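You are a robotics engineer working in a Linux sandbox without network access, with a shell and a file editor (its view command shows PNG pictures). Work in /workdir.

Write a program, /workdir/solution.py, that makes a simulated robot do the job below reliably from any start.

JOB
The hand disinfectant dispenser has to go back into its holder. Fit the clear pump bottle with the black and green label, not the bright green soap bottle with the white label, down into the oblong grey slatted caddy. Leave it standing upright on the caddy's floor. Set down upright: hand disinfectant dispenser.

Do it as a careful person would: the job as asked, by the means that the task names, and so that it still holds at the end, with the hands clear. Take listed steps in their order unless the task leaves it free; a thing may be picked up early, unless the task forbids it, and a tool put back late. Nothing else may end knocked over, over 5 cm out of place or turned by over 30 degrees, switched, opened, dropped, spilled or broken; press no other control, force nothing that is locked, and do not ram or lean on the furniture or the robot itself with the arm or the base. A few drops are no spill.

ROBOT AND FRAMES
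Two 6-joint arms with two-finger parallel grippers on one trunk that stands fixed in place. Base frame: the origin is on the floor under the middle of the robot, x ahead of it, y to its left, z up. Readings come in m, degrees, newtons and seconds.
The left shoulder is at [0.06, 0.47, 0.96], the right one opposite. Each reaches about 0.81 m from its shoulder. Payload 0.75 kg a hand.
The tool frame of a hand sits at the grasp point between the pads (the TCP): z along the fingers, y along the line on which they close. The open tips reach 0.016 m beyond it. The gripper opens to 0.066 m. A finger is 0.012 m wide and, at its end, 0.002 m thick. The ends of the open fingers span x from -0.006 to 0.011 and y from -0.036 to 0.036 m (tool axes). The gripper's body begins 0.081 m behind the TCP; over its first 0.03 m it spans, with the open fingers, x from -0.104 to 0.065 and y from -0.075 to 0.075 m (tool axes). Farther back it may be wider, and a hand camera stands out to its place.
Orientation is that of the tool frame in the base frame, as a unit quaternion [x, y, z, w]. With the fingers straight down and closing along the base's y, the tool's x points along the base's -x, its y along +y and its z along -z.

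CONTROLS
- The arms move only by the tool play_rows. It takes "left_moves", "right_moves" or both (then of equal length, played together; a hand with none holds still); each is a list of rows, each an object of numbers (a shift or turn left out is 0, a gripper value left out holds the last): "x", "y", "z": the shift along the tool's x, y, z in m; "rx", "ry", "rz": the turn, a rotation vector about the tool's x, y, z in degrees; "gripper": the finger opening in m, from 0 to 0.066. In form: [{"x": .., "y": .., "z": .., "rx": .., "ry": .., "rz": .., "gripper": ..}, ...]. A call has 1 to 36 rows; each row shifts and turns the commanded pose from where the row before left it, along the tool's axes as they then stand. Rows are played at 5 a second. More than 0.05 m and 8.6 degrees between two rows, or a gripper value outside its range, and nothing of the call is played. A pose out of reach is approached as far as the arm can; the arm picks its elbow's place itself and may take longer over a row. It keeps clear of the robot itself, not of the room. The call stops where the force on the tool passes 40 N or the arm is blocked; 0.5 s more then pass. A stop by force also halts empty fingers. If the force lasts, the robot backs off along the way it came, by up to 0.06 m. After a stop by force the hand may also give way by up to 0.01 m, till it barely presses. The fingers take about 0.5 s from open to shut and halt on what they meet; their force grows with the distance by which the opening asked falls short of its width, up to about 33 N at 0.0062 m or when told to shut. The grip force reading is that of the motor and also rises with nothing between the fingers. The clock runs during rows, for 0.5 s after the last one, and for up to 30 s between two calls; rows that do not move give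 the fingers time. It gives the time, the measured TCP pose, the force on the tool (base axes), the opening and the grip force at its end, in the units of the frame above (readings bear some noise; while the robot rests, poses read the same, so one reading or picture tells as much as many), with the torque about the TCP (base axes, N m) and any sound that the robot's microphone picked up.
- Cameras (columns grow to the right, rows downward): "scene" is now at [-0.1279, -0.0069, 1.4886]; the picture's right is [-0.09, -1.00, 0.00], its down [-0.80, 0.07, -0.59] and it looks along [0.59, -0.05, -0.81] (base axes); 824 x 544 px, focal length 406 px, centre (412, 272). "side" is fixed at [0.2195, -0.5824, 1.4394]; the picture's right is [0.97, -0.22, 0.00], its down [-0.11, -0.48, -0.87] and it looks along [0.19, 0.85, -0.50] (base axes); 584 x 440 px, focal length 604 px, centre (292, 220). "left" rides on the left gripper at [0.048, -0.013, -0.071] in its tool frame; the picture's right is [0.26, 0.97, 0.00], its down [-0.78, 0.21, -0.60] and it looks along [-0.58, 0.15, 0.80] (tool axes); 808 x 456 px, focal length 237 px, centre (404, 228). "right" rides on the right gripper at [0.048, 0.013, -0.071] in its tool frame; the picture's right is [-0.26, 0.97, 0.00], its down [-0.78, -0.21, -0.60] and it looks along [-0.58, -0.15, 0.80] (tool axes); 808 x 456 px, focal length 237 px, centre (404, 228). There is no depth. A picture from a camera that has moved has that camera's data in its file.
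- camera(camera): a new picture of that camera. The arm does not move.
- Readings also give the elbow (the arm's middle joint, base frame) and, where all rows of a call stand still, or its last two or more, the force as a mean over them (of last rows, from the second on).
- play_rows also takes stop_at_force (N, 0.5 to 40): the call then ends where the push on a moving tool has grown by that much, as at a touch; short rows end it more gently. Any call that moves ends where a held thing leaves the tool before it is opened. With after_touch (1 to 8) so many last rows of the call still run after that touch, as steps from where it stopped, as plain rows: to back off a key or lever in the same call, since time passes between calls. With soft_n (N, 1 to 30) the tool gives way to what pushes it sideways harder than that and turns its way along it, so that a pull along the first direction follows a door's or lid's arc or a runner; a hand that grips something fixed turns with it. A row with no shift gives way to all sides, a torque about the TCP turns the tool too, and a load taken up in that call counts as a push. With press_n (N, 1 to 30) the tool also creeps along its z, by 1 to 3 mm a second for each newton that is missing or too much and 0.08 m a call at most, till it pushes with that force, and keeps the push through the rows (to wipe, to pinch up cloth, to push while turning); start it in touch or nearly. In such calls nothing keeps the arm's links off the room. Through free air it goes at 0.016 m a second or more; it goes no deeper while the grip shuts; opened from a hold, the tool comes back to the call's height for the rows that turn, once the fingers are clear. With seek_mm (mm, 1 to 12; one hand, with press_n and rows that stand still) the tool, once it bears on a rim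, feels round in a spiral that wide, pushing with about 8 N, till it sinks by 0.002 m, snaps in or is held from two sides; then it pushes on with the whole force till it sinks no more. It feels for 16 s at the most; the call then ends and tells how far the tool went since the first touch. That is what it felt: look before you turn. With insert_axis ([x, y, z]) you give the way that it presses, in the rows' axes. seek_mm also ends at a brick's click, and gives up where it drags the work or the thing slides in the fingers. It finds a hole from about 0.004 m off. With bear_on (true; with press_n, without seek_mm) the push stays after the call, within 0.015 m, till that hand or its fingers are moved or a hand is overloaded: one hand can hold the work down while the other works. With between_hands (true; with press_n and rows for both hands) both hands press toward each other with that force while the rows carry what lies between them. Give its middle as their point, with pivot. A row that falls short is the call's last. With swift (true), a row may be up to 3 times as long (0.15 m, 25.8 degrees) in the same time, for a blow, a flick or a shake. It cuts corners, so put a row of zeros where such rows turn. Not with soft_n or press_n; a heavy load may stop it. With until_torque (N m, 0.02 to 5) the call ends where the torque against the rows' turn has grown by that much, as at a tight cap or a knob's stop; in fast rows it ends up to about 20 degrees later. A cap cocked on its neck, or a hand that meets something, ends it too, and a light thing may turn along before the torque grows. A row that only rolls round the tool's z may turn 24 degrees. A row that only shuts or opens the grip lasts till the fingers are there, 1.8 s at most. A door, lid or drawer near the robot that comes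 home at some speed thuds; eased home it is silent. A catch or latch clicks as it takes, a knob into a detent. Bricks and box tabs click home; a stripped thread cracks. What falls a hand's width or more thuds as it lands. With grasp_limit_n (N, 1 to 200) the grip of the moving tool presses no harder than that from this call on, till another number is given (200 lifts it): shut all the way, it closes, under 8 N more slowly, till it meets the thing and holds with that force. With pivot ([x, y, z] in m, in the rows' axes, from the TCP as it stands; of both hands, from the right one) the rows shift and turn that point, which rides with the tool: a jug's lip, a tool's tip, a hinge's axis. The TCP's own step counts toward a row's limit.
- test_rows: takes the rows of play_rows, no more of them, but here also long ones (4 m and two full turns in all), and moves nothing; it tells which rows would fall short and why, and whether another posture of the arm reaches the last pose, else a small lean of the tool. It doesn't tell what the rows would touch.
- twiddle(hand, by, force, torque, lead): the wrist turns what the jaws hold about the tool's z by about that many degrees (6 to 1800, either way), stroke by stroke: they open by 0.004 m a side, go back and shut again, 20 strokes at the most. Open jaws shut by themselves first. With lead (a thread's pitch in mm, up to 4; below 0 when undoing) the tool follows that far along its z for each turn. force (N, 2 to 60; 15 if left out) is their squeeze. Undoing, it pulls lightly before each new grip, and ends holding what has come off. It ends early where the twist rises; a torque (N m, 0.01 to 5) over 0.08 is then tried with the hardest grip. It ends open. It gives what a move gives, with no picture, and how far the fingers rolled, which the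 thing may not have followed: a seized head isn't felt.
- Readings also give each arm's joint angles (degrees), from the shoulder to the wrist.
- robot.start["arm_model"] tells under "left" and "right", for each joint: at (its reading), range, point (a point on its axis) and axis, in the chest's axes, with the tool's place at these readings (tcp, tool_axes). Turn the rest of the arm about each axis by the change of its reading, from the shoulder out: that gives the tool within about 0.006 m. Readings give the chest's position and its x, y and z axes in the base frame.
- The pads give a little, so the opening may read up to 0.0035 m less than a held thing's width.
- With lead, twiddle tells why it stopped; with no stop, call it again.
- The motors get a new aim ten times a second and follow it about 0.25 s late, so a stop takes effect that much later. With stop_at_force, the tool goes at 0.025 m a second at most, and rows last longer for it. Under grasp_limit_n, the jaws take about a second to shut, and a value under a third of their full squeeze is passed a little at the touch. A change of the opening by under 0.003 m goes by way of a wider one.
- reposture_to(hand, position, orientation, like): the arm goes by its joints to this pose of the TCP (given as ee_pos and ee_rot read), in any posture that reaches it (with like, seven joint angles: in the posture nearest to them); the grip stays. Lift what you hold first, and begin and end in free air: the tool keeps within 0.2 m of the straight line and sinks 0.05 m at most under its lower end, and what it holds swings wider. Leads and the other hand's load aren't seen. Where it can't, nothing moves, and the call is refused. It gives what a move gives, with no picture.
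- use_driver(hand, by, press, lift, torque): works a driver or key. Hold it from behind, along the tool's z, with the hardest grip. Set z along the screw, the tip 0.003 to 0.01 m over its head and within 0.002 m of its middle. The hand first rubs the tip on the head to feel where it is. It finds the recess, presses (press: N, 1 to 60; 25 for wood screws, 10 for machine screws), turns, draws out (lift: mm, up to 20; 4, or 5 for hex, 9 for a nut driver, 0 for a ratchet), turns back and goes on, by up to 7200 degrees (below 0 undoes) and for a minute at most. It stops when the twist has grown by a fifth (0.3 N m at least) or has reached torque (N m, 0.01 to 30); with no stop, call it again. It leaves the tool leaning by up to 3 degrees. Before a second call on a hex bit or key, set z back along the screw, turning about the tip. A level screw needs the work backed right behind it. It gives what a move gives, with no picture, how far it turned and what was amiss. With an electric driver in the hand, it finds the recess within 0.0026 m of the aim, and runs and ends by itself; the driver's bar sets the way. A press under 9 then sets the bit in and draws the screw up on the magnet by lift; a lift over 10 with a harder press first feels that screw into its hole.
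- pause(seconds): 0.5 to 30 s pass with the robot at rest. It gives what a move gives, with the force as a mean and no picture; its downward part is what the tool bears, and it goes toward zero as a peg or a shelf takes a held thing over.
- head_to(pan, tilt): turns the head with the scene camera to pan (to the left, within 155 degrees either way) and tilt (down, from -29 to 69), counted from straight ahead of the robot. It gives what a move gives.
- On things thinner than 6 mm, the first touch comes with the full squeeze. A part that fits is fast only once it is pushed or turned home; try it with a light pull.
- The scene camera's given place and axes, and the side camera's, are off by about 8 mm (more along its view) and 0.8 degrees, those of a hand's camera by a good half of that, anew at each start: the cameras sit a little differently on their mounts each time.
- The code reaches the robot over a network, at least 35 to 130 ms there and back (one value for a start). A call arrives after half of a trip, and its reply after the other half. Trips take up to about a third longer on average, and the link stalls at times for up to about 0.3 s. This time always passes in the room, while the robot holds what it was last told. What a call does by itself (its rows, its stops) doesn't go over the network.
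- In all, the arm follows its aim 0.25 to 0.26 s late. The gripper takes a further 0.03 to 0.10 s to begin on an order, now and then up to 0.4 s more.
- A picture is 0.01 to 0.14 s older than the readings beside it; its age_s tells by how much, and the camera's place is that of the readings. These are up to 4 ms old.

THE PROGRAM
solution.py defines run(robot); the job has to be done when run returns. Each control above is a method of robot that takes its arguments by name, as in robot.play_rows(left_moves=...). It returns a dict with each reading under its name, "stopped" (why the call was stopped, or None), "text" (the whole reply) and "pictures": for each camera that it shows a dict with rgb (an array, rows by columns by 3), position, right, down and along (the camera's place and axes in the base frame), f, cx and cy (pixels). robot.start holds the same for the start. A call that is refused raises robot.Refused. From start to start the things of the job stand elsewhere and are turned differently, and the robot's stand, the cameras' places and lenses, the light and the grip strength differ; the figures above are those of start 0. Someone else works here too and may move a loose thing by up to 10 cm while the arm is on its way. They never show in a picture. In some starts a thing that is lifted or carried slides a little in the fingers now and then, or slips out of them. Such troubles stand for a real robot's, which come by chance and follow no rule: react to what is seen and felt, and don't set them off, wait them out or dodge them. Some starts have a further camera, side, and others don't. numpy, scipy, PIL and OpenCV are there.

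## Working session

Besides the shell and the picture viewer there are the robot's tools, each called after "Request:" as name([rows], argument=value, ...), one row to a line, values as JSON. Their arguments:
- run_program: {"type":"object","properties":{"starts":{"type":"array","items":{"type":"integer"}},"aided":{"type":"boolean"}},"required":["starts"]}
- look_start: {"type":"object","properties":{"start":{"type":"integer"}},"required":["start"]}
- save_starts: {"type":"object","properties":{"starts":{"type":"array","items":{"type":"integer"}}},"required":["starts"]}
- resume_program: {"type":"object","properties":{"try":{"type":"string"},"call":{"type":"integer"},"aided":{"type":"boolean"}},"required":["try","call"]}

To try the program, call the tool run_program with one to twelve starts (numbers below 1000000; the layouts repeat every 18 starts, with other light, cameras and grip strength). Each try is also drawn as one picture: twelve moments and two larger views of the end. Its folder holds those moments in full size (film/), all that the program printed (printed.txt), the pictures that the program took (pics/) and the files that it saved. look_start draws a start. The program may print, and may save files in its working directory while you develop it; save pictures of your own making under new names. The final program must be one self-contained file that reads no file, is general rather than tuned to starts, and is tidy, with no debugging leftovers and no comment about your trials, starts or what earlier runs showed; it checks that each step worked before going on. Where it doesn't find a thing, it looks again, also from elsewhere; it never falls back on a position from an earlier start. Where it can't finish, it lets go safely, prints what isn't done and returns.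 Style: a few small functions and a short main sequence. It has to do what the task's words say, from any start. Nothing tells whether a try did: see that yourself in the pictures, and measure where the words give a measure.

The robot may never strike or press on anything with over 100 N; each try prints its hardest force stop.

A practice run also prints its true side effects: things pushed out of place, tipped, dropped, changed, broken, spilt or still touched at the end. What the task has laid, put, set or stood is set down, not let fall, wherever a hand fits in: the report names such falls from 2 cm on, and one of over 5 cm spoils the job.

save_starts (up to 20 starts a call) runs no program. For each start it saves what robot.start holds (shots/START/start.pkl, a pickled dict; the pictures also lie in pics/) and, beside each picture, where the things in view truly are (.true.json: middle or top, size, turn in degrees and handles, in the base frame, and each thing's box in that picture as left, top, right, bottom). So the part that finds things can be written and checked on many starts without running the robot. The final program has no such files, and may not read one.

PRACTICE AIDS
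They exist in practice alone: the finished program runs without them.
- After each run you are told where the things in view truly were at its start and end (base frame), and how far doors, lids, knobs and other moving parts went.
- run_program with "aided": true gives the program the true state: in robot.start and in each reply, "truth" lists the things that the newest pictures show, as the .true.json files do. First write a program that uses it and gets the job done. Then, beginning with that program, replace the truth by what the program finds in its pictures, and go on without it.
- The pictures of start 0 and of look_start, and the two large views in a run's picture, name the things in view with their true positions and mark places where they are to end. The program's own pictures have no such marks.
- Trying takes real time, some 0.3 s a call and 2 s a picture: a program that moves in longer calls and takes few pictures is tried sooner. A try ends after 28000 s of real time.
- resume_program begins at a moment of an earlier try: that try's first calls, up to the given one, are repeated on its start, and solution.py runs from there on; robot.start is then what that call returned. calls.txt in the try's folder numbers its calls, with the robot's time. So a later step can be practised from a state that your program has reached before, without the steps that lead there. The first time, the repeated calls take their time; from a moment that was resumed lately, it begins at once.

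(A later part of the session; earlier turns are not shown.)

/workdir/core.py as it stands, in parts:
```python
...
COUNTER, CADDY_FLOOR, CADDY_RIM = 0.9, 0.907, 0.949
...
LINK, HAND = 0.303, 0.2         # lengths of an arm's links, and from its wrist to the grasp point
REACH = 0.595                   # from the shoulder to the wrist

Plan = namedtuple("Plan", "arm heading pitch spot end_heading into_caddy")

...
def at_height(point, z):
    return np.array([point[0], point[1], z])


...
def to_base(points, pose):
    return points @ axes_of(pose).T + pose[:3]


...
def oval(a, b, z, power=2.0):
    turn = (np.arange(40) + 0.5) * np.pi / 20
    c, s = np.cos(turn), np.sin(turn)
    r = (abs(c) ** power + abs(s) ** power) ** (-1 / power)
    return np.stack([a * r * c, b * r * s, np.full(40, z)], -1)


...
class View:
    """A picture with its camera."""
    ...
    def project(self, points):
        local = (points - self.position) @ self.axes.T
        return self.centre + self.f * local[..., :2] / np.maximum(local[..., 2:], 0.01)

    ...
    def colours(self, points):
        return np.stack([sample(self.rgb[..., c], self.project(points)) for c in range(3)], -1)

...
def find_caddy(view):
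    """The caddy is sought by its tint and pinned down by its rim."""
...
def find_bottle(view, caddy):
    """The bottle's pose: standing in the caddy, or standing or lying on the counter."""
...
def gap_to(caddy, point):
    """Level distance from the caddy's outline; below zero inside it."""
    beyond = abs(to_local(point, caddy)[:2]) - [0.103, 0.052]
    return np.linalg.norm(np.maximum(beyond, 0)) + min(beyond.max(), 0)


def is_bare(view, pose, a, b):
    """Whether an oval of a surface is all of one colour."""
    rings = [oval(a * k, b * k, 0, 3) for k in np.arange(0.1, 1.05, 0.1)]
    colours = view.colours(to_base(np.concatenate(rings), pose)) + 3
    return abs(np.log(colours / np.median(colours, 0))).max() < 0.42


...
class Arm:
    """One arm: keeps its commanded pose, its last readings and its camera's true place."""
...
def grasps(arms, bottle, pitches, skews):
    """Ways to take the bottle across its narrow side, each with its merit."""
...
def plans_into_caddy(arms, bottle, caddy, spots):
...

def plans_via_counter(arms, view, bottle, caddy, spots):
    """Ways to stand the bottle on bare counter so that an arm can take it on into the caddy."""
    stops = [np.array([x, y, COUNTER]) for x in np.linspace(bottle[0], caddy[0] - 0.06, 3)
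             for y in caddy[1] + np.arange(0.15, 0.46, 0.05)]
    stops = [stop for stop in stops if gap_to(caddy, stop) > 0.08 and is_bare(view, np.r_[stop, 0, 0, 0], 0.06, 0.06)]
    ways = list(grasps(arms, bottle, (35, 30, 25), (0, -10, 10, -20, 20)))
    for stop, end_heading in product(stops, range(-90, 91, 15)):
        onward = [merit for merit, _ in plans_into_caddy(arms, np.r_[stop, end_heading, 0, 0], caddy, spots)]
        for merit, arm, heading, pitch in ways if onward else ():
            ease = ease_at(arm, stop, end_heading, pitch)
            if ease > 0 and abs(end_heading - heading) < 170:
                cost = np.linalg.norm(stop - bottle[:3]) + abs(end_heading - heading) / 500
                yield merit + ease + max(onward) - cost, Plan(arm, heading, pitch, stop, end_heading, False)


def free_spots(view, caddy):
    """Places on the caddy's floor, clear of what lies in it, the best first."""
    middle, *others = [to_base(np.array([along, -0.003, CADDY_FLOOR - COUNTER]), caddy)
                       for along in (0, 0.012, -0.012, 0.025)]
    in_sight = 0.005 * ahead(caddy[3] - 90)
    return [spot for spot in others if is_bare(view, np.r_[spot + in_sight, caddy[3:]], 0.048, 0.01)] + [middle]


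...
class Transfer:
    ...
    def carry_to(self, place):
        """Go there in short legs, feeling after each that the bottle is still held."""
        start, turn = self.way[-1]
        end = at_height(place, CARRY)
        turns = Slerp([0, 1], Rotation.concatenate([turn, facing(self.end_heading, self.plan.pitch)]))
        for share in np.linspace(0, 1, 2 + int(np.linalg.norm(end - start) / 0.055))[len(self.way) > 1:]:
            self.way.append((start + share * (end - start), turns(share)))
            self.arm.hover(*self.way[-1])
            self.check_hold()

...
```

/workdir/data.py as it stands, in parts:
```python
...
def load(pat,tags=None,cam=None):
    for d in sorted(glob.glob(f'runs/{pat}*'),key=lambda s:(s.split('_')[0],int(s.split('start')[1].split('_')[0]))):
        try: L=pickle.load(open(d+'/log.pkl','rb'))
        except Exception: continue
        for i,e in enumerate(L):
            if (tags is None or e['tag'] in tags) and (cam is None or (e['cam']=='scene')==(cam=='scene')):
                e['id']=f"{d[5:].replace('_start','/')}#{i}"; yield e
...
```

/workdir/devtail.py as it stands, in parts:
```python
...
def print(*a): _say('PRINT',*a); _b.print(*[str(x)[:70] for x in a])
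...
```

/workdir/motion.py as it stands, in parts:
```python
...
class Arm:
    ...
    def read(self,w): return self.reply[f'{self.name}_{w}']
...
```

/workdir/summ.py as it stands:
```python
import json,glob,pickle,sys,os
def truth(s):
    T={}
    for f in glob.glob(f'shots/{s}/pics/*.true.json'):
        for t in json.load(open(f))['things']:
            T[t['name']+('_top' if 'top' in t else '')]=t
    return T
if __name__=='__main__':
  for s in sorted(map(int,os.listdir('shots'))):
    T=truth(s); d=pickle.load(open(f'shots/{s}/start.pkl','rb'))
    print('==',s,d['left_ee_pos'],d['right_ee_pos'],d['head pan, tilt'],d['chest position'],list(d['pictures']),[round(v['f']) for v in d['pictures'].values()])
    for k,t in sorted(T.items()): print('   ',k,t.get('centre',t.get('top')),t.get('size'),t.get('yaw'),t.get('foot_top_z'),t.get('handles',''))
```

```bash
cd /workdir && ls && cat devtail.py && cat t38.py && ls -d */*start237* */*/*start237* 2>/dev/null
```

```text
aided.py
blind.py
brief.sh
core.py
core_v1.py
core_v2.py
core_v3.py
core_v4.py
core_v5.py
core_v6.py
crops.py
data.py
devlog.py
devtail.py
hold.py
inject.py
mont.py
motion.py
old
ov.py
pics
reach.py
runs
shots
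sl.sh
solution.py
stale.py
start0
stretch.py
summ.py
t1.py
t10.py
t11.py
t12.py
t13.py
t14.py
t15.py
t16.py
t17.py
t18.py
t19.py
t2.py
t20.py
t21.py
t22.py
t23.py
t24.py
t25.py
t26.py
t27.py
t28.pkl
t28.py
t3.py
t30.py
t31.py
t32.py
t33.py
t34.pkl
t34.py
t35.py
t36.py
t37.py
t38.py
t4.py
t5.py
t6.py
t7.py
t8.py
t9.py
topple.py
vis.py


import pickle as _pickle, inspect as _inspect, builtins as _b, time as _time
np.set_printoptions(suppress=True,linewidth=200,precision=3)
_f=None
def _say(*a):
    if _f: _b.print(*a,file=_f,flush=True)
def print(*a): _say('PRINT',*a); _b.print(*[str(x)[:70] for x in a])
class _Spy:
    def __init__(s,r):
        s._r=r; s.start=r.start; s.Refused=r.Refused; s.truth={}; s.log=[]; s.moves=[]; s.state={}
        if r.start.get('time_s',0)>1:
            s.start=dict(r.start); s.start.setdefault('arm_model',{'left': {'point': [[0.06, 0.47, -0.048], [0.06, 0.47, 0.0], [0.06, 0.47, 0.0], [0.1243, 0.393, 0.2889], [0.2505, 0.2418, 0.324], [0.3136, 0.1662, 0.3415], [0.3129, 0.167, 0.2368]]}, 'right': {'point': [[0.06, -0.47, -0.0481], [0.06, -0.47, 0.0], [0.06, -0.47, 0.0], [0.1383, -0.3306, 0.2608], [0.2327, -0.1623, 0.3132], [0.28, -0.0782, 0.3395], [0.2792, -0.0796, 0.2347]]}})
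            s.start['pictures']={c:r.camera(camera=c)['pictures'][c] for c in('left','right')}
        s._note('start',{},r.start)
    def _note(s,name,kw,rep):
        t=rep.get('truth') or []
        for t in (t if isinstance(t,list) else t.get('things',[])): s.truth[t['name']+('_top' if 'top' in t else '')]=t
        s.state={**s.state,**{k:v for k,v in rep.items() if k not in('pictures','truth','text','arm_model')}}
        s.n=s.__dict__.get('n',-1)+1
        tag=next((f.function for f in _inspect.stack(0) if f.function not in('_note','<lambda>','look','play','move','hover','follow_caddy','w','_play2','__init__','views')),'')
        if name=='play_rows':
            h='left' if 'left_moves' in kw else 'right'; a=_arms.get(h)
            s.moves.append((h,tag,a.aim.copy(),a.aim_turn.as_quat(),rep[h+'_ee_pos'],rep[h+'_ee_rot'],rep[h+'_joint angles'],a.shoulder,rep[h+'_width']))
            _say(s.n,f"{rep['time_s']}s",h[0],tag,np.array(rep[h+'_ee_pos']),'err',((np.array(rep[h+'_ee_pos'])-a.aim)*1000).round(),'F',np.round(rep[h+'_force']),'w',rep[h+'_width'])
        if rep.get('stopped'): _say('STOP',rep['stopped'])
        for l in rep['text'].split('\n'):
            if 'sound' in l or 'heard' in l: _say('SOUND',l)
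        if name=='camera':
            s.log.append(dict(tag=tag,cam=kw['camera'],pic=rep['pictures'][kw['camera']],truth=dict(s.truth),state=s.state))
            b=s.truth.get('hand disinfectant bottle'); c=s.truth.get('sink caddy')
            _say(s.n,'  PIC',len(s.log)-1,kw['camera'],tag,*(('true',b['centre'],b['yaw'],b['tilt']) if b else ()),*(('caddy',c['centre'][:2],c['yaw']) if c else ()))
        return rep
    def __getattr__(s,n):
        return lambda **kw: s._note(n,kw,getattr(s._r,n)(**kw))
_arms={}
def _trace(name,show):
    f=globals()[name]
    def w(*a,**k):
        r=f(*a,**k); show(a,r); return r
    globals()[name]=w
_run=run
def run(robot):
    global _f
    _f=open('say.txt','w'); R=_Spy(robot)
    init=Arm.__init__
    def i2(s,r,n): init(s,r,n); _arms[n]=s
    Arm.__init__=i2
    def onfit(a,r):
        k='bottle' if a[2] is BOTTLE else 'caddy' if a[2] is RIM else 'tips' if a[2] is FINGERTIPS else 'other'
        if R.log: R.log[-1].setdefault('fits',[]).append((k,r[0],r[1],a[0].position.copy()))
        if k=='bottle' and R.log[-1]['tag'] not in('survey','_run','look_closer'): _say('     fit',round(r[0],2),r[1])
    _trace('fit',onfit)
    _trace('find_bottle',lambda a,r:_say('     bottle',r,round(max(f[1] for f in R.log[-1]['fits'] if f[0]=='bottle'),2)))
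    _trace('find_caddy',lambda a,r:_say('     caddy',r))
    _trace('choose_plan',lambda a,r:_say('PLAN',r.arm.name,*[np.round(np.array(x,float),3) for x in r[1:]]))
    try: _run(R)
    finally: _pickle.dump(R.log,open('log.pkl','wb')); _pickle.dump(R.moves,open('moves.pkl','wb'))
import glob,re,pickle,numpy as np,core as C,types
from scipy.spatial.transform import Rotation as R
from summ import truth
X=[];top={}
for d in glob.glob('runs/014*')+glob.glob('runs/02[679]*')+glob.glob('runs/03[1-4]*'):
    M=pickle.load(open(d+'/moves.pkl','rb'))
    F=[np.linalg.norm(np.array(m.group(1).split(),float)) for l in open(d+'/say.txt') for m in [re.search(r' F \[([^]]*)\]',l)] if m]
    for m,f in zip(M,F):
        sp=np.linalg.norm(np.array(m[4])-.2*R.from_quat(m[5]).apply([0,0,1])-m[7]); X.append((sp,f))
        if d[5:8] in('026','032','014'): k=int(d.split('start')[1])%18; top[k]=max(top.get(k,(0,)),(round(float(sp),3),m[1]))
X=np.array(X)
for a in np.arange(.55,.6,.005):
    f=X[(X[:,0]>=a)&(X[:,0]<a+.005),1]
    if len(f): print('%.3f n%d med %.0f max %.0f'%(a,len(f),np.median(f),f.max()))
print(sorted(top.items(),key=lambda t:-t[1][0])[:8])
C.is_bare=lambda *a:True
for reach in (.595,.587):
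    C.REACH=reach; o=[]
    for s in range(18):
        st=pickle.load(open(f'shots/{s}/start.pkl','rb')); r=types.SimpleNamespace(start=st); A=[C.Arm(r,n) for n in('left','right')]; T=truth(s)
        b=T['hand disinfectant bottle']; c=T.get('sink caddy_top') ; c=np.r_[c['top'][:2],.9,90,0,0]; b=np.r_[b['centre'][:2],.9,b['yaw'],0,0]
        w=''
        for dx,dy in((0,0),(.03,.02),(.03,-.02),(-.03,0)):
            e=np.r_[dx,dy,0,0,0,0]
            try: p=C.choose_plan(A,None,b+e,c+e); w+=p.arm.name[0].upper() if p.into_caddy else p.arm.name[0]
            except C.Trouble: w+='-'
        o.append(w)
    print(reach,*o)
runs/039_start237
```

```bash
cd /workdir && sed -n 335,416p core.py
```

```text
    def row_to(self, position, turn):
        """The row that takes the commanded pose there, drawn in where the arm is too short."""
        wrist = self.wrist(position, turn)
        excess = 1 - np.sqrt(0.6 ** 2 - wrist[2] ** 2) / np.linalg.norm(wrist[:2])
        position = position - max(0, excess) * at_height(wrist, 0)
        back = self.aim_turn.inv()
        numbers = np.r_[back.apply(position - self.aim), (back * turn).as_rotvec(degrees=True)]
        self.aim, self.aim_turn = position, turn
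        return dict(zip(("x", "y", "z", "rx", "ry", "rz"), numbers.tolist()))

    def move(self, position, turn=None, step=0.035):
        start, turn = self.aim, self.aim_turn if turn is None else turn
        angle = np.degrees((self.aim_turn.inv() * turn).magnitude())
        count = 1 + int(max(np.linalg.norm(position - start) / step, angle / 7))
        turns = Slerp([0, count], Rotation.concatenate([self.aim_turn, turn]))
        self.play([self.row_to(start + (position - start) * i / count, turns(i)) for i in range(1, count + 1)])

    def hover(self, position, turn):
        """Move slowly, aiming as much higher as the hand will sag; it sags most while the upper arm rises."""
        sag = self.aim[2] - self.position()[2]
        rise = self.slopes(position + sag * UP, turn)[0] - self.slopes(self.aim, self.aim_turn)[0]
        self.move(position + np.clip(sag + rise / 2, min(sag, 0.008), max(sag, 0.02)) * UP, turn, step=0.018)

    def rise_to(self, height):
        """Aim higher till the sagging hand has truly come up that far."""
        for _ in range(3):
            if self.position()[2] < height - 0.005:
                self.move(self.aim + (height - self.position()[2]) * UP, step=0.012)

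    def lower_to_touch(self, lowest=COUNTER + 0.05):
        """Go down in short steps till the hand no longer follows, then stop pressing. Never push on the pump."""
        while self.position()[2] > lowest and self.width() > PUMP:
            before = self.position()[2]
            self.move(at_height(self.aim, min(self.aim[2], before + 0.006) - 0.01), step=0.006)
            if before - self.position()[2] < 0.005 and self.position()[2] - self.aim[2] > 0.008:
                self.move(at_height(self.aim, self.position()[2] - 0.003))
                return

    def grip(self, opening):
        self.play([{"gripper": opening}])

    def let_go(self):
        """Open and back away under the pump's nozzle."""
        self.grip(OPEN)
        start, turn = at_height(self.aim, self.position()[2] - 0.004), self.aim_turn
        self.rise_to(CADDY_RIM + 0.05)
        for back, up in ((0.035, 0.057), (0.085, 0.074)):
            place = start + back * level(np.cross(UP, turn.apply([0, 1, 0])))
            self.hover(at_height(place, max(start[2], CADDY_RIM + up)), turn)

    def park(self):
        """Rise over the bottle's height and go aside, out of the head camera's view."""
        self.move(at_height(self.aim, max(self.aim[2], 1.15)))
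        self.move(np.array([0.33, 0.55 * self.side, 1.2]), facing(0, 55))

    def calibrate(self, picture):
        """Tell from the open fingertips in a picture how far the hand's camera sits off its given place."""
        view = View(picture)
        cue = view.dark_edges(self.position() + self.turn().apply([0.03, 0, 0.03]), 0.01)
        view.position = self.turn().inv().apply(view.position - self.position())
        view.axes = self.turn().inv().apply(view.axes)
        _, rough = search(view, cue, FINGERTIPS, np.zeros(6), 0.014, 0.002, np.arange(-0.009, 0.01, 0.003))
        found = fit(view, cue, FINGERTIPS, rough, [0.004, 0.004, 0.004, 0, 0, 0], (0.003, 0.002, 0.0015))
        self.camera_error = best([self.camera_error, found])

    def look(self):
        picture = self.robot.camera(camera=self.name)["pictures"][self.name]
        self.calibrate(picture)
        view = View(picture)
        view.position -= self.turn().apply(self.camera_error[1][:3])
        return view


# ---------------------------------------------------------------- planning

def ease_at(arm, place, heading, pitch, height=CARRY + 0.006):
    return arm.ease(at_height(place, height), facing(heading, pitch))


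def grasps(arms, bottle, pitches, skews):
    """Ways to take the bottle across its narrow side, each with its merit."""
    for arm, end, pitch, skew in product(arms, (0, 180), pitches, skews):
```

```bash
cd /workdir && ls runs/039_start237 runs/039_start237/pics runs/039_start237/film; cat runs/039_start237/printed.txt; cut -c1-160 runs/039_start237/calls.txt
```

```text
runs/039_start237:
calls.txt
film
film.png
pics
printed.txt
solution.py

runs/039_start237/film:
00_0s.png
01_7s.png
02_8s.png
03_14s.png
04_21s.png
05_21s.png
06_27s.png
07_32s.png
08_38s.png
09_46s.png
10_47s.png
11_47s.png

runs/039_start237/pics:
000_left.json
000_left.png
000_right.json
000_right.png
000_scene.json
000_scene.png
000_side.json
000_side.png
007_scene.json
007_scene.png
010_right.json
010_right.png
012_right.json
012_right.png
014_right.json
014_right.png
018_scene.json
018_scene.png
044_scene.json
044_scene.png
Trouble: stopped in row 3 (right hand): the force on the tool passed its limit at 40 N (the readings are from after the stop); the commanded pose is now the measured one
Not done: the dispenser is not seen standing in the caddy, as no arm reaches the bottle
1 1.1 s play_rows
2 2.8 s play_rows
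3 3.8 s play_rows
4 6.8 s play_rows
5 7.9 s head_to
6 7.9 s camera
7 14.5 s play_rows
8 14.5 s camera
9 16.1 s play_rows
10 16.4 s camera
11 17.5 s play_rows
12 17.5 s camera
13 19.2 s play_rows
14 20.7 s play_rows
15 20.7 s camera
16 22.7 s play_rows
17 23.8 s play_rows
18 24.9 s play_rows
19 25.7 s play_rows
20 26.6 s play_rows
21 27.6 s play_rows
22 28.7 s play_rows
23 29.9 s play_rows
24 31.2 s play_rows
25 32.4 s play_rows
26 33.4 s play_rows
27 34.3 s play_rows
28 35.0 s play_rows
29 36.0 s play_rows
30 37.0 s play_rows
31 37.9 s play_rows
32 39.2 s play_rows
33 40.3 s play_rows
34 41.7 s play_rows
35 45.6 s play_rows
36 46.7 s head_to
37 46.7 s camera
```

```bash
cd /workdir && cat core.py devtail.py > solution.py
```

```text
(no output)
```

Request:
run_program(starts=[237], aided=true)

```text
start 237: the program ran to its end; ended at 47 s after 36 calls; force stops 1, the hardest at 40 N; side effects: none; picture: runs/040_start237/film.png
truly, at the start (base frame, m): hand disinfectant bottle middle [0.537, 0.083, 0.974], turned 44.0 degrees; sink caddy top [0.51, -0.13, 0.907], turned -90.0 degrees; steel wool tuft middle [0.508, -0.194, 0.915], turned -90.0 degrees; sink caddy middle [0.51, -0.13, 0.926], turned -90.0 degrees; drip tray middle [0.51, -0.13, 0.908], turned -90.0 degrees; disinfectant pump middle [0.535, 0.074, 1.065], slid to -0.0 (shut 0.0, open 0.009); teaspoon middle [0.62, 0.74, 0.907], turned -80.0 degrees; mug middle [0.66, 0.58, 0.947], turned -120.0 degrees; measuring jug middle [0.665, 0.95, 0.972], turned -70.0 degrees; store cupboard drawer middle [0.6, -0.142, 0.777], slid to 0.0 (shut 0.0, open 0.595)
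truly, at the end (base frame, m): hand disinfectant bottle middle [0.542, 0.086, 0.974], turned 44.0 degrees; sink caddy top [0.51, -0.13, 0.907], turned -90.0 degrees; sink plug middle [0.41, -0.65, 0.913], turned -90.0 degrees; mug middle [0.66, 0.58, 0.947], turned -120.0 degrees; dish brush middle [0.59, 0.37, 0.92], turned -90.0 degrees; teaspoon middle [0.62, 0.74, 0.907], turned -80.0 degrees
truly, parts that move: disinfectant pump slides from 0 (shut) to 9 (open) mm: -0 at the start, -0 to -0 on the way, -0 at the end; store cupboard drawer slides from 0 (shut) to 595 (open) mm: 0 at the start, 0 to 0 on the way, 0 at the end; pan cupboard drawer slides from 0 (shut) to 595 (open) mm: 0 at the start, 0 to 0 on the way, 0 at the end
Trouble: stopped in row 3 (right hand): the force on the tool passed its limit 
Not done: the dispenser is not seen standing in the caddy, as no arm reaches the bottle
```

```bash
cd /workdir && cp core.py solution.py; cut -c1-170 runs/040_start237/say.txt; python - <<'E'
import pickle,numpy as np
from scipy.spatial.transform import Rotation as R
np.set_printoptions(suppress=True,precision=3,linewidth=200)
for m in pickle.load(open('runs/040_start237/moves.pkl','rb')):
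    print(m[0],m[1],round(np.linalg.norm(np.array(m[4])-.2*R.from_quat(m[5]).apply([0,0,1])-m[7]),3),round(np.linalg.norm(np.array(m[2])-.2*R.from_quat(m[3]).apply([0,0,1])-m[7]),3),m[6],m[7])
E
```

```text
1 1.1s l park [0.337 0.704 1.151] err [-2. -2.  1.] F [-12.  -8. -12.] w 0.066
2 2.9s l park [0.331 0.553 1.198] err [ 1.  3. -2.] F [7. 6. 9.] w 0.066
3 3.8s r park [ 0.313 -0.165  1.151] err [-1. -1.  2.] F [-12. -15. -14.] w 0.066
4 6.8s r park [ 0.328 -0.552  1.201] err [-2. -2.  1.] F [-1. -0.  2.] w 0.066
6   PIC 0 scene survey true [0.537, 0.083, 0.974] 44.0 0 caddy [0.51, -0.13] -90.0
     caddy [ 0.523 -0.127  0.9   90.527  0.     0.   ]
     bottle [ 0.551  0.091  0.9   44.805  0.     0.   ] 0.95
PLAN right 44.805 30.0 [ 0.526 -0.115  0.907] 90.527 1.0
7 14.6s r approach [ 0.449 -0.019  1.13 ] err [ 1. -0.  4.] F [-16. -19. -13.] w 0.066
8   PIC 1 right sight_from_hand true [0.537, 0.083, 0.974] 44.0 0 caddy [0.51, -0.13] -90.0
     fit 0.75 [ 0.532  0.076  0.899 43.747 -0.145  0.552]
9 16.1s r approach [0.473 0.019 1.005] err [ 3.  1. -6.] F [10. 12.  2.] w 0.066
10   PIC 2 right sight_from_hand true [0.537, 0.083, 0.974] 44.0 0 caddy [0.51, -0.13] -90.0
     fit 0.9 [ 0.538  0.074  0.897 42.394 -0.407  2.957]
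11 17.5s r approach [0.502 0.041 0.993] err [-3. -3.  0.] F [-12. -17.  -1.] w 0.066
12   PIC 3 right sight_from_hand true [0.537, 0.083, 0.974] 44.0 0 caddy [0.51, -0.13] -90.0
     fit 0.75 [ 0.539  0.074  0.897 42.697 -0.157  3.31 ]
13 19.4s r approach [0.541 0.078 0.982] err [-2. -1.  1.] F [-19. -23.  -2.] w 0.066
14 20.9s r grip [0.542 0.078 0.982] err [-2. -0.  1.] F [-18. -20.  -0.] w 0.0469
15   PIC 4 scene grip true [0.537, 0.083, 0.974] 44.0 0 caddy [0.51, -0.13] -90.0
     caddy [ 0.523 -0.127  0.9   89.952  0.     0.   ]
     fit 0.6 [ 0.552  0.092  0.9   45.384  0.324 -1.981]
16 22.9s r carry_to [0.544 0.079 1.057] err [ 0.  1. -4.] F [-21. -28. -10.] w 0.0469
17 24.0s r carry_to [0.543 0.066 1.031] err [  6.  40. -51.] F [-22. -25. -10.] w 0.0469
STOP stopped in row 3 (right hand): the force on the tool passed its limit at 40 N (the readings are from after the stop); the commanded pose is now the measured one
PRINT Trouble: stopped in row 3 (right hand): the force on the tool passed its limit at 40 N (the readings are from after the stop); the commanded pose is now the measure
18 25.3s r put_back [0.542 0.067 1.071] err [-1.  1. -1.] F [-23. -26. -11.] w 0.0469
19 26.1s r put_back [0.542 0.078 1.073] err [-1. -0. -2.] F [-18. -25.  -9.] w 0.0469
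20 27.0s r lower_to_touch [0.545 0.081 1.06 ] err [ 1.  2. -5.] F [11. 13.  6.] w 0.0469
21 28.0s r lower_to_touch [0.545 0.081 1.041] err [  2.   3. -14.] F [16. 20.  4.] w 0.0469
22 29.1s r lower_to_touch [0.546 0.082 1.017] err [  2.   3. -20.] F [19. 24.  3.] w 0.0469
23 30.7s r lower_to_touch [0.545 0.081 0.993] err [  2.   2. -20.] F [19. 23.  2.] w 0.0469
24 32.0s r lower_to_touch [0.546 0.082 0.982] err [ 2.  3. -7.] F [19. 24.  4.] w 0.0469
25 33.0s r lower_to_touch [0.546 0.081 0.982] err [2. 3. 4.] F [18. 21.  7.] w 0.0469
26 33.9s r lower_to_touch [0.547 0.082 0.982] err [ 3.  3. 14.] F [12. 15.  9.] w 0.0469
27 34.7s r lower_to_touch [0.546 0.081 0.982] err [2. 3. 3.] F [-4. -7.  0.] w 0.0469
28 36.1s r grip [0.547 0.08  0.983] err [3. 2. 3.] F [4. 5. 3.] w 0.0658
29 37.0s r rise_to [0.544 0.08  0.985] err [  1.   2. -11.] F [-12. -14.  -6.] w 0.0658
30 38.0s r rise_to [0.545 0.08  0.996] err [  1.   2. -14.] F [-10. -12.  -7.] w 0.0658
31 39.1s r let_go [0.523 0.059 1.006] err [  5.   4. -20.] F [18. 22.  2.] w 0.0658
32 40.3s r let_go [0.487 0.025 1.028] err [  6.   4. -15.] F [13. 18.  2.] w 0.0658
33 41.6s r park [0.484 0.024 1.13 ] err [  3.   3. -20.] F [-1. -3. -8.] w 0.0658
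34 45.6s r park [ 0.327 -0.551  1.198] err [-4. -1. -2.] F [ -5.   4. -13.] w 0.0658
36   PIC 5 scene survey true [0.542, 0.086, 0.974] 44.0 0 caddy [0.51, -0.13] -90.0
     caddy [ 0.523 -0.127  0.9   90.491  0.     0.   ]
     bottle [ 0.556  0.094  0.9   45.15   0.     0.   ] 0.94
PRINT Not done: the dispenser is not seen standing in the caddy, as no arm reaches the bottle
left park 0.537 0.54 [-40.2, 4.7, 0.0, 66.5, 0.1, 110.4, -40.2] [0.06 0.47 0.96]
left park 0.442 0.44 [-27.6, -30.0, 0.0, 97.7, 15.1, 81.6, -25.7] [0.06 0.47 0.96]
right park 0.558 0.559 [50.3, 11.5, 0.0, 57.1, 0.2, 111.7, 50.2] [ 0.06 -0.47  0.96]
right park 0.441 0.44 [-28.6, -30.7, 0.0, 97.9, 16.6, 81.8, -26.4] [ 0.06 -0.47  0.96]
right approach 0.603 0.6 [50.2, 38.7, 0.0, 22.2, -3.0, 89.4, 5.0] [ 0.06 -0.47  0.96]
right approach 0.513 0.509 [51.8, 27.8, 0.0, 75.4, -14.8, 26.2, 18.5] [ 0.06 -0.47  0.96]
right approach 0.532 0.533 [51.4, 34.6, 0.0, 68.5, -20.1, 22.3, 23.7] [ 0.06 -0.47  0.96]
right approach 0.572 0.572 [50.6, 47.3, 0.0, 49.7, -16.9, 24.6, 19.6] [ 0.06 -0.47  0.96]
right grip 0.572 0.572 [50.5, 47.4, 0.0, 49.4, -16.3, 24.7, 19.0] [ 0.06 -0.47  0.96]
right carry_to 0.596 0.595 [50.4, 48.9, 0.0, 32.1, -10.3, 40.5, 12.1] [ 0.06 -0.47  0.96]
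right carry_to 0.584 0.563 [48.5, 45.6, 0.0, 41.9, -3.2, 36.1, 3.6] [ 0.06 -0.47  0.96]
right put_back 0.599 0.598 [48.7, 48.3, 0.0, 28.8, -2.9, 46.7, 2.9] [ 0.06 -0.47  0.96]
right put_back 0.6 0.599 [50.4, 50.0, 0.0, 26.7, -9.2, 44.8, 10.3] [ 0.06 -0.47  0.96]
right lower_to_touch 0.598 0.596 [50.5, 49.8, 0.0, 30.0, -10.3, 41.5, 11.3] [ 0.06 -0.47  0.96]
right lower_to_touch 0.594 0.593 [50.5, 49.6, 0.0, 33.5, -11.0, 39.0, 12.1] [ 0.06 -0.47  0.96]
right lower_to_touch 0.589 0.587 [50.5, 49.4, 0.0, 38.2, -12.0, 34.9, 13.5] [ 0.06 -0.47  0.96]
right lower_to_touch 0.582 0.58 [50.5, 49.3, 0.0, 43.2, -13.8, 30.3, 15.5] [ 0.06 -0.47  0.96]
right lower_to_touch 0.577 0.574 [50.5, 49.1, 0.0, 46.3, -15.9, 26.1, 18.1] [ 0.06 -0.47  0.96]
right lower_to_touch 0.575 0.572 [50.5, 48.5, 0.0, 48.0, -17.2, 24.0, 19.4] [ 0.06 -0.47  0.96]
right lower_to_touch 0.574 0.57 [50.4, 48.3, 0.0, 48.8, -18.0, 22.7, 20.2] [ 0.06 -0.47  0.96]
right lower_to_touch 0.574 0.572 [50.4, 48.3, 0.0, 48.5, -17.3, 23.5, 19.7] [ 0.06 -0.47  0.96]
right grip 0.574 0.572 [50.5, 48.3, 0.0, 48.5, -18.1, 23.6, 20.5] [ 0.06 -0.47  0.96]
right rise_to 0.577 0.576 [50.5, 48.4, 0.0, 46.8, -15.1, 26.6, 17.2] [ 0.06 -0.47  0.96]
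right rise_to 0.58 0.579 [50.5, 48.4, 0.0, 44.6, -14.0, 29.1, 15.9] [ 0.06 -0.47  0.96]
right let_go 0.555 0.55 [50.9, 39.5, 0.0, 58.7, -17.4, 24.7, 19.7] [ 0.06 -0.47  0.96]
right let_go 0.514 0.509 [51.6, 27.6, 0.0, 75.1, -23.1, 20.4, 26.0] [ 0.06 -0.47  0.96]
right park 0.556 0.557 [51.8, 25.8, 0.0, 58.3, -13.0, 38.5, 14.5] [ 0.06 -0.47  0.96]
right park 0.437 0.44 [-29.5, -31.3, 0.0, 99.0, 17.9, 81.4, -27.2] [ 0.06 -0.47  0.96]
```

View /workdir/runs/040_start237/film.png

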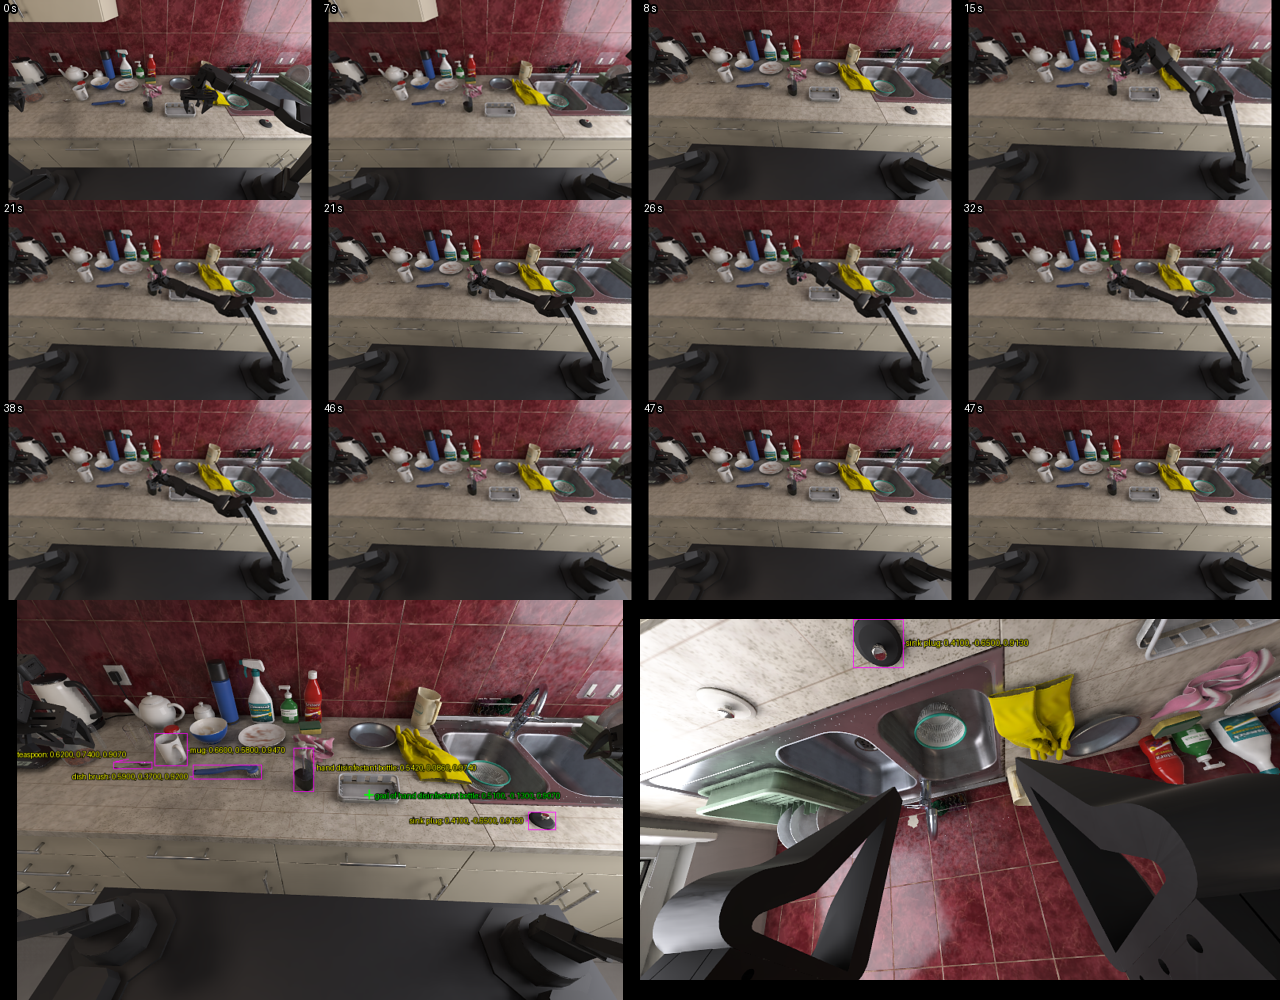

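```bash
cd /workdir && cat > t39.py <<'E'
import pickle,numpy as np,core as C,types,cv2
np.set_printoptions(suppress=True,precision=3,linewidth=200)
L=pickle.load(open('runs/040_start237/log.pkl','rb'))
v=C.View(L[-1]['pic']); c=C.find_caddy(v); b=C.find_bottle(v,c)
st=pickle.load(open('shots/3/start.pkl','rb')); r=types.SimpleNamespace(start=st); A=[C.Arm(r,n) for n in('left','right')]
print([(round(m,2),a.name,round(h),p) for m,a,h,p in C.grasps(A,b,(35,30,25),(0,-10,10,-20,20))])
spots=C.free_spots(v,c)
im=cv2.resize(np.asarray(L[-1]['pic']['rgb'],np.uint8),None,fx=4,fy=4,interpolation=cv2.INTER_CUBIC)
for x in np.linspace(b[0],c[0]-.06,3):
  for y in c[1]+np.arange(.15,.46,.05):
    s=np.array([x,y,.9]); pose=np.r_[s,0,0,0]
    rings=[C.oval(.06*k,.06*k,0,3) for k in np.arange(.1,1.05,.1)]
    col=v.colours(C.to_base(np.concatenate(rings),pose))+3
    d=abs(np.log(col/np.median(col,0))).max()
    on=[h for h in range(-90,91,15) if list(C.plans_into_caddy(A,np.r_[s,h,0,0],c,spots))]
    print(s,round(C.gap_to(c,s),3),round(d,2),on)
    p=(v.project(s)+.5)*4; cv2.circle(im,tuple(map(int,p)),3,(0,255,0) if d<.42 else (255,0,0),-1)
cv2.imwrite('pics/t39.png',im[600:1400,800:2400,::-1])
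E
python t39.py
```

```text
[(np.float64(-1.51), 'left', 25, 35), (np.float64(-1.57), 'left', 25, 30), (np.float64(-1.63), 'left', 25, 25), (np.float64(-0.17), 'right', 45, 25), (np.float64(-1.15), 'right', 35, 25), (np.float64(-1.03), 'right', 55, 25), (np.float64(-2.06), 'right', 65, 25)]
[0.556 0.023 0.9  ] 0.047 1.21 [15, 30, 45, 60, 75]
[0.556 0.073 0.9  ] 0.097 0.97 [30, 45, 60]
[0.556 0.123 0.9  ] 0.147 1.04 []
[0.556 0.173 0.9  ] 0.197 1.18 []
[0.556 0.223 0.9  ] 0.247 0.48 []
[0.556 0.273 0.9  ] 0.297 0.73 []
[0.556 0.323 0.9  ] 0.347 0.76 []
[0.51  0.023 0.9  ] 0.047 1.34 [-90, 0, 15, 30, 45, 60, 75, 90]
[0.51  0.073 0.9  ] 0.097 1.39 [15, 30, 45, 60, 75]
[0.51  0.123 0.9  ] 0.147 1.45 [45, 60]
[0.51  0.173 0.9  ] 0.197 0.73 []
[0.51  0.223 0.9  ] 0.247 0.22 []
[0.51  0.273 0.9  ] 0.297 0.29 []
[0.51  0.323 0.9  ] 0.347 0.24 []
[0.463 0.023 0.9  ] 0.048 0.63 [-90, -75, 0, 15, 30, 45, 60, 75, 90]
[0.463 0.073 0.9  ] 0.098 0.5 [-90, 15, 30, 45, 60, 75, 90]
[0.463 0.123 0.9  ] 0.148 0.44 [30, 45, 60, 75]
[0.463 0.173 0.9  ] 0.198 0.19 []
[0.463 0.223 0.9  ] 0.248 0.19 []
[0.463 0.273 0.9  ] 0.298 0.17 []
[0.463 0.323 0.9  ] 0.348 0.22 []
```

View /workdir/pics/t39.png

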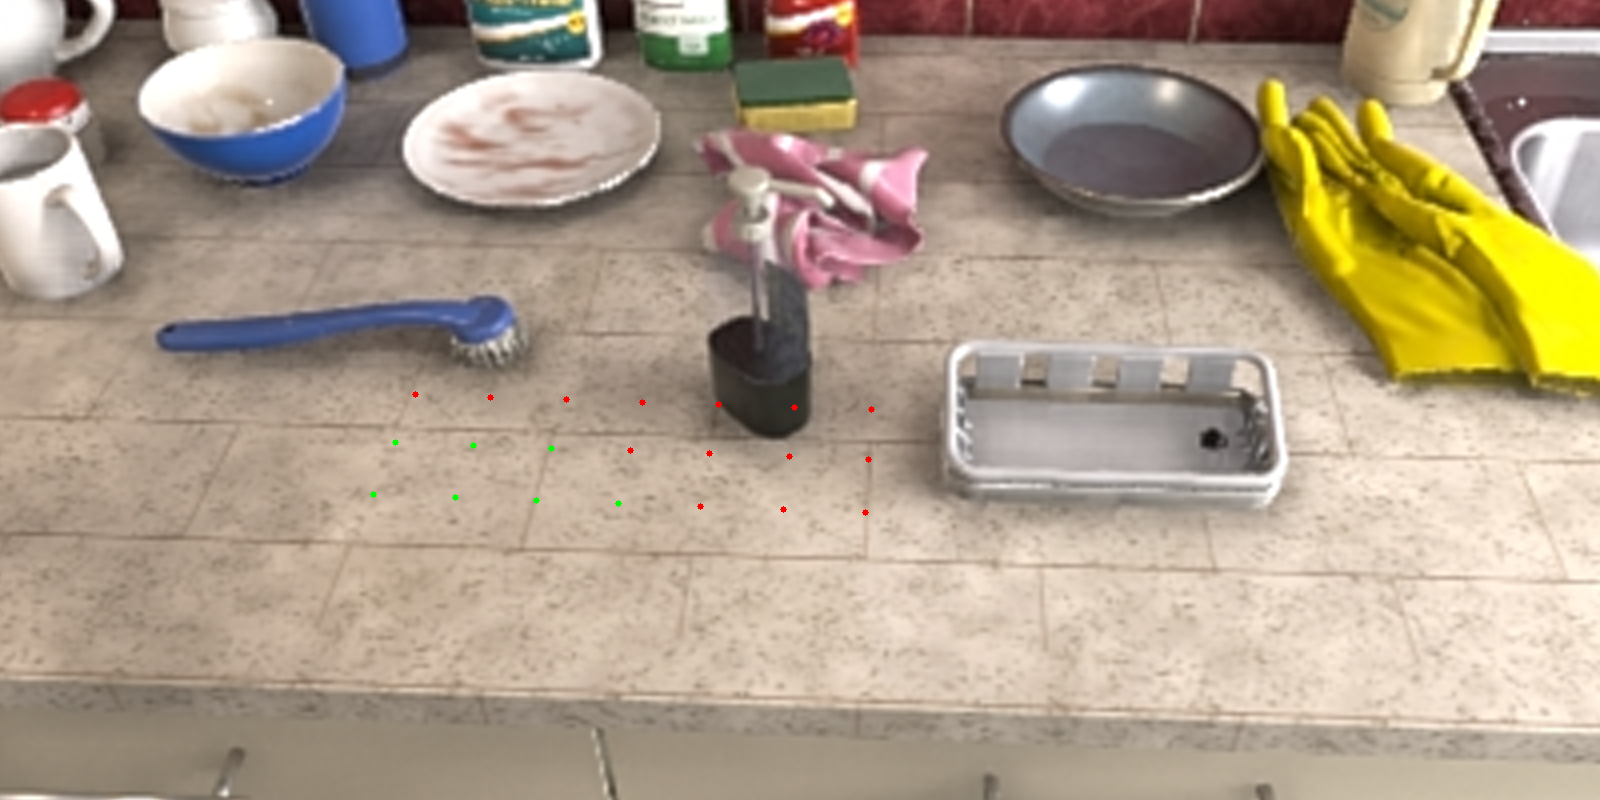

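```bash
cd /workdir && python - <<'E'
s=open('core.py').read()
def rep(a,b):
    global s
    assert s.count(a)==1,a
    s=s.replace(a,b)
rep('''REACH = 0.595                   # from the shoulder to the wrist
''','''REACH = 0.595                   # from the shoulder to the wrist
EASY_REACH = 0.575              # a straighter arm reads its joints' friction as a large force
''')
rep('''def is_bare(view, pose, a, b):
    """Whether an oval of a surface is all of one colour."""
    rings = [oval(a * k, b * k, 0, 3) for k in np.arange(0.1, 1.05, 0.1)]
    colours = view.colours(to_base(np.concatenate(rings), pose)) + 3
    return abs(np.log(colours / np.median(colours, 0))).max() < 0.42
''','''def patch(pose, a, b):
    """Points that fill an oval of a surface."""
    return to_base(np.concatenate([oval(a * k, b * k, 0, 3) for k in np.arange(0.1, 1.05, 0.1)]), pose)


def is_bare(view, points):
    """Whether a surface is of one colour at all these points."""
    colours = view.colours(points) + 3
    return abs(np.log(colours / np.median(colours, 0))).max() < 0.42
''')
rep('''    def row_to(self, position, turn):
        """The row that takes the commanded pose there, drawn in where the arm is too short."""
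        wrist = self.wrist(position, turn)
        excess = 1 - np.sqrt(0.6 ** 2 - wrist[2] ** 2) / np.linalg.norm(wrist[:2])
        position = position - max(0, excess) * at_height(wrist, 0)
        back = self.aim_turn.inv()
''','''    def drawn_in(self, position, turn, reach):
        """The nearest place at the same height that lies within a reach."""
        wrist = self.wrist(position, turn)
        excess = 1 - np.sqrt(reach ** 2 - wrist[2] ** 2) / np.linalg.norm(wrist[:2])
        return position - max(0, excess) * at_height(wrist, 0)

    def row_to(self, position, turn):
        """The row that takes the commanded pose there, or as near as the arm's length allows."""
        position, back = self.drawn_in(position, turn, REACH + 0.005), self.aim_turn.inv()
''')
rep('''def plans_via_counter(arms, view, bottle, caddy, spots):
    """Ways to stand the bottle on bare counter so that an arm can take it on into the caddy."""
    stops = [np.array([x, y, COUNTER]) for x in np.linspace(bottle[0], caddy[0] - 0.06, 3)
             for y in caddy[1] + np.arange(0.15, 0.46, 0.05)]
    stops = [stop for stop in stops if gap_to(caddy, stop) > 0.08 and is_bare(view, np.r_[stop, 0, 0, 0], 0.06, 0.06)]
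    ways = list(grasps(arms, bottle, (35, 30, 25), (0, -10, 10, -20, 20)))
    for stop, end_heading in product(stops, range(-90, 91, 15)):
''','''def free_stops(view, bottle, caddy):
    """Places on the counter with nothing near them but the bottle itself."""
    for x, y in product(np.linspace(bottle[0], caddy[0] - 0.06, 3), caddy[1] + np.arange(0.15, 0.46, 0.05)):
        stop = np.array([x, y, COUNTER, 0, 0, 0])
        around = patch(stop, 0.06, 0.06)
        around = around[np.linalg.norm(around - bottle[:3], axis=1) > 0.06]
        if gap_to(caddy, stop) > 0.08 and is_bare(view, around):
            yield stop[:3]


def plans_via_counter(arms, view, bottle, caddy, spots):
    """Ways to stand the bottle on bare counter so that an arm can take it on into the caddy."""
    ways = list(grasps(arms, bottle, (35, 30, 25), (0, -10, 10, -20, 20)))
    for stop, end_heading in product(free_stops(view, bottle, caddy), range(-90, 91, 15)):
''')
rep('''is_bare(view, np.r_[spot + in_sight, caddy[3:]], 0.048, 0.01)]''','''is_bare(view, patch(np.r_[spot + in_sight, caddy[3:]], 0.048, 0.01))]''')
rep('''            self.way.append((start + share * (end - start), turns(share)))
''','''            reach = EASY_REACH if share < 1 else 2 * LINK
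            self.way.append((self.arm.drawn_in(start + share * (end - start), turns(share), reach), turns(share)))
''')
open('core.py','w').write(s)
E
cat > t40.py <<'E'
# planner on real survey pictures, old against new
import glob,json,pickle,types,numpy as np,cv2,sys,os
import core as C, core_v6 as O
from multiprocessing import Pool
def one(d):
    s=int(d.split('start')[1])
    j=json.load(open(d+'/pics/007_scene.json')); 
    pic=dict(j); pic['rgb']=cv2.imread(d+'/pics/007_scene.png')[...,::-1]
    v=C.View(pic); c=C.find_caddy(v); b=C.find_bottle(v,c)
    return s,pic,b,c
if __name__=='__main__':
    D=sorted({int(d.split('start')[1]):d for d in sorted(glob.glob('runs/*_start2[0-9][0-9]')) if os.path.exists(d+'/pics/007_scene.json')}.values())
    print(json.load(open(D[0]+'/pics/007_scene.json')))
    pickle.dump(Pool(8).map(one,D),open('t40.pkl','wb'))
E
python t40.py 2>&1 | tail -5; nproc
```

```text
{'position': [-0.1183, 0.0047, 1.5018], 'right': [0.0533, -0.9986, 0.0], 'down': [-0.7052, -0.0376, -0.708], 'along': [0.707, 0.0377, -0.7062], 'f': 319.9, 'cx': 412.0, 'cy': 272.0, 'age_s': 0.043}
2
```

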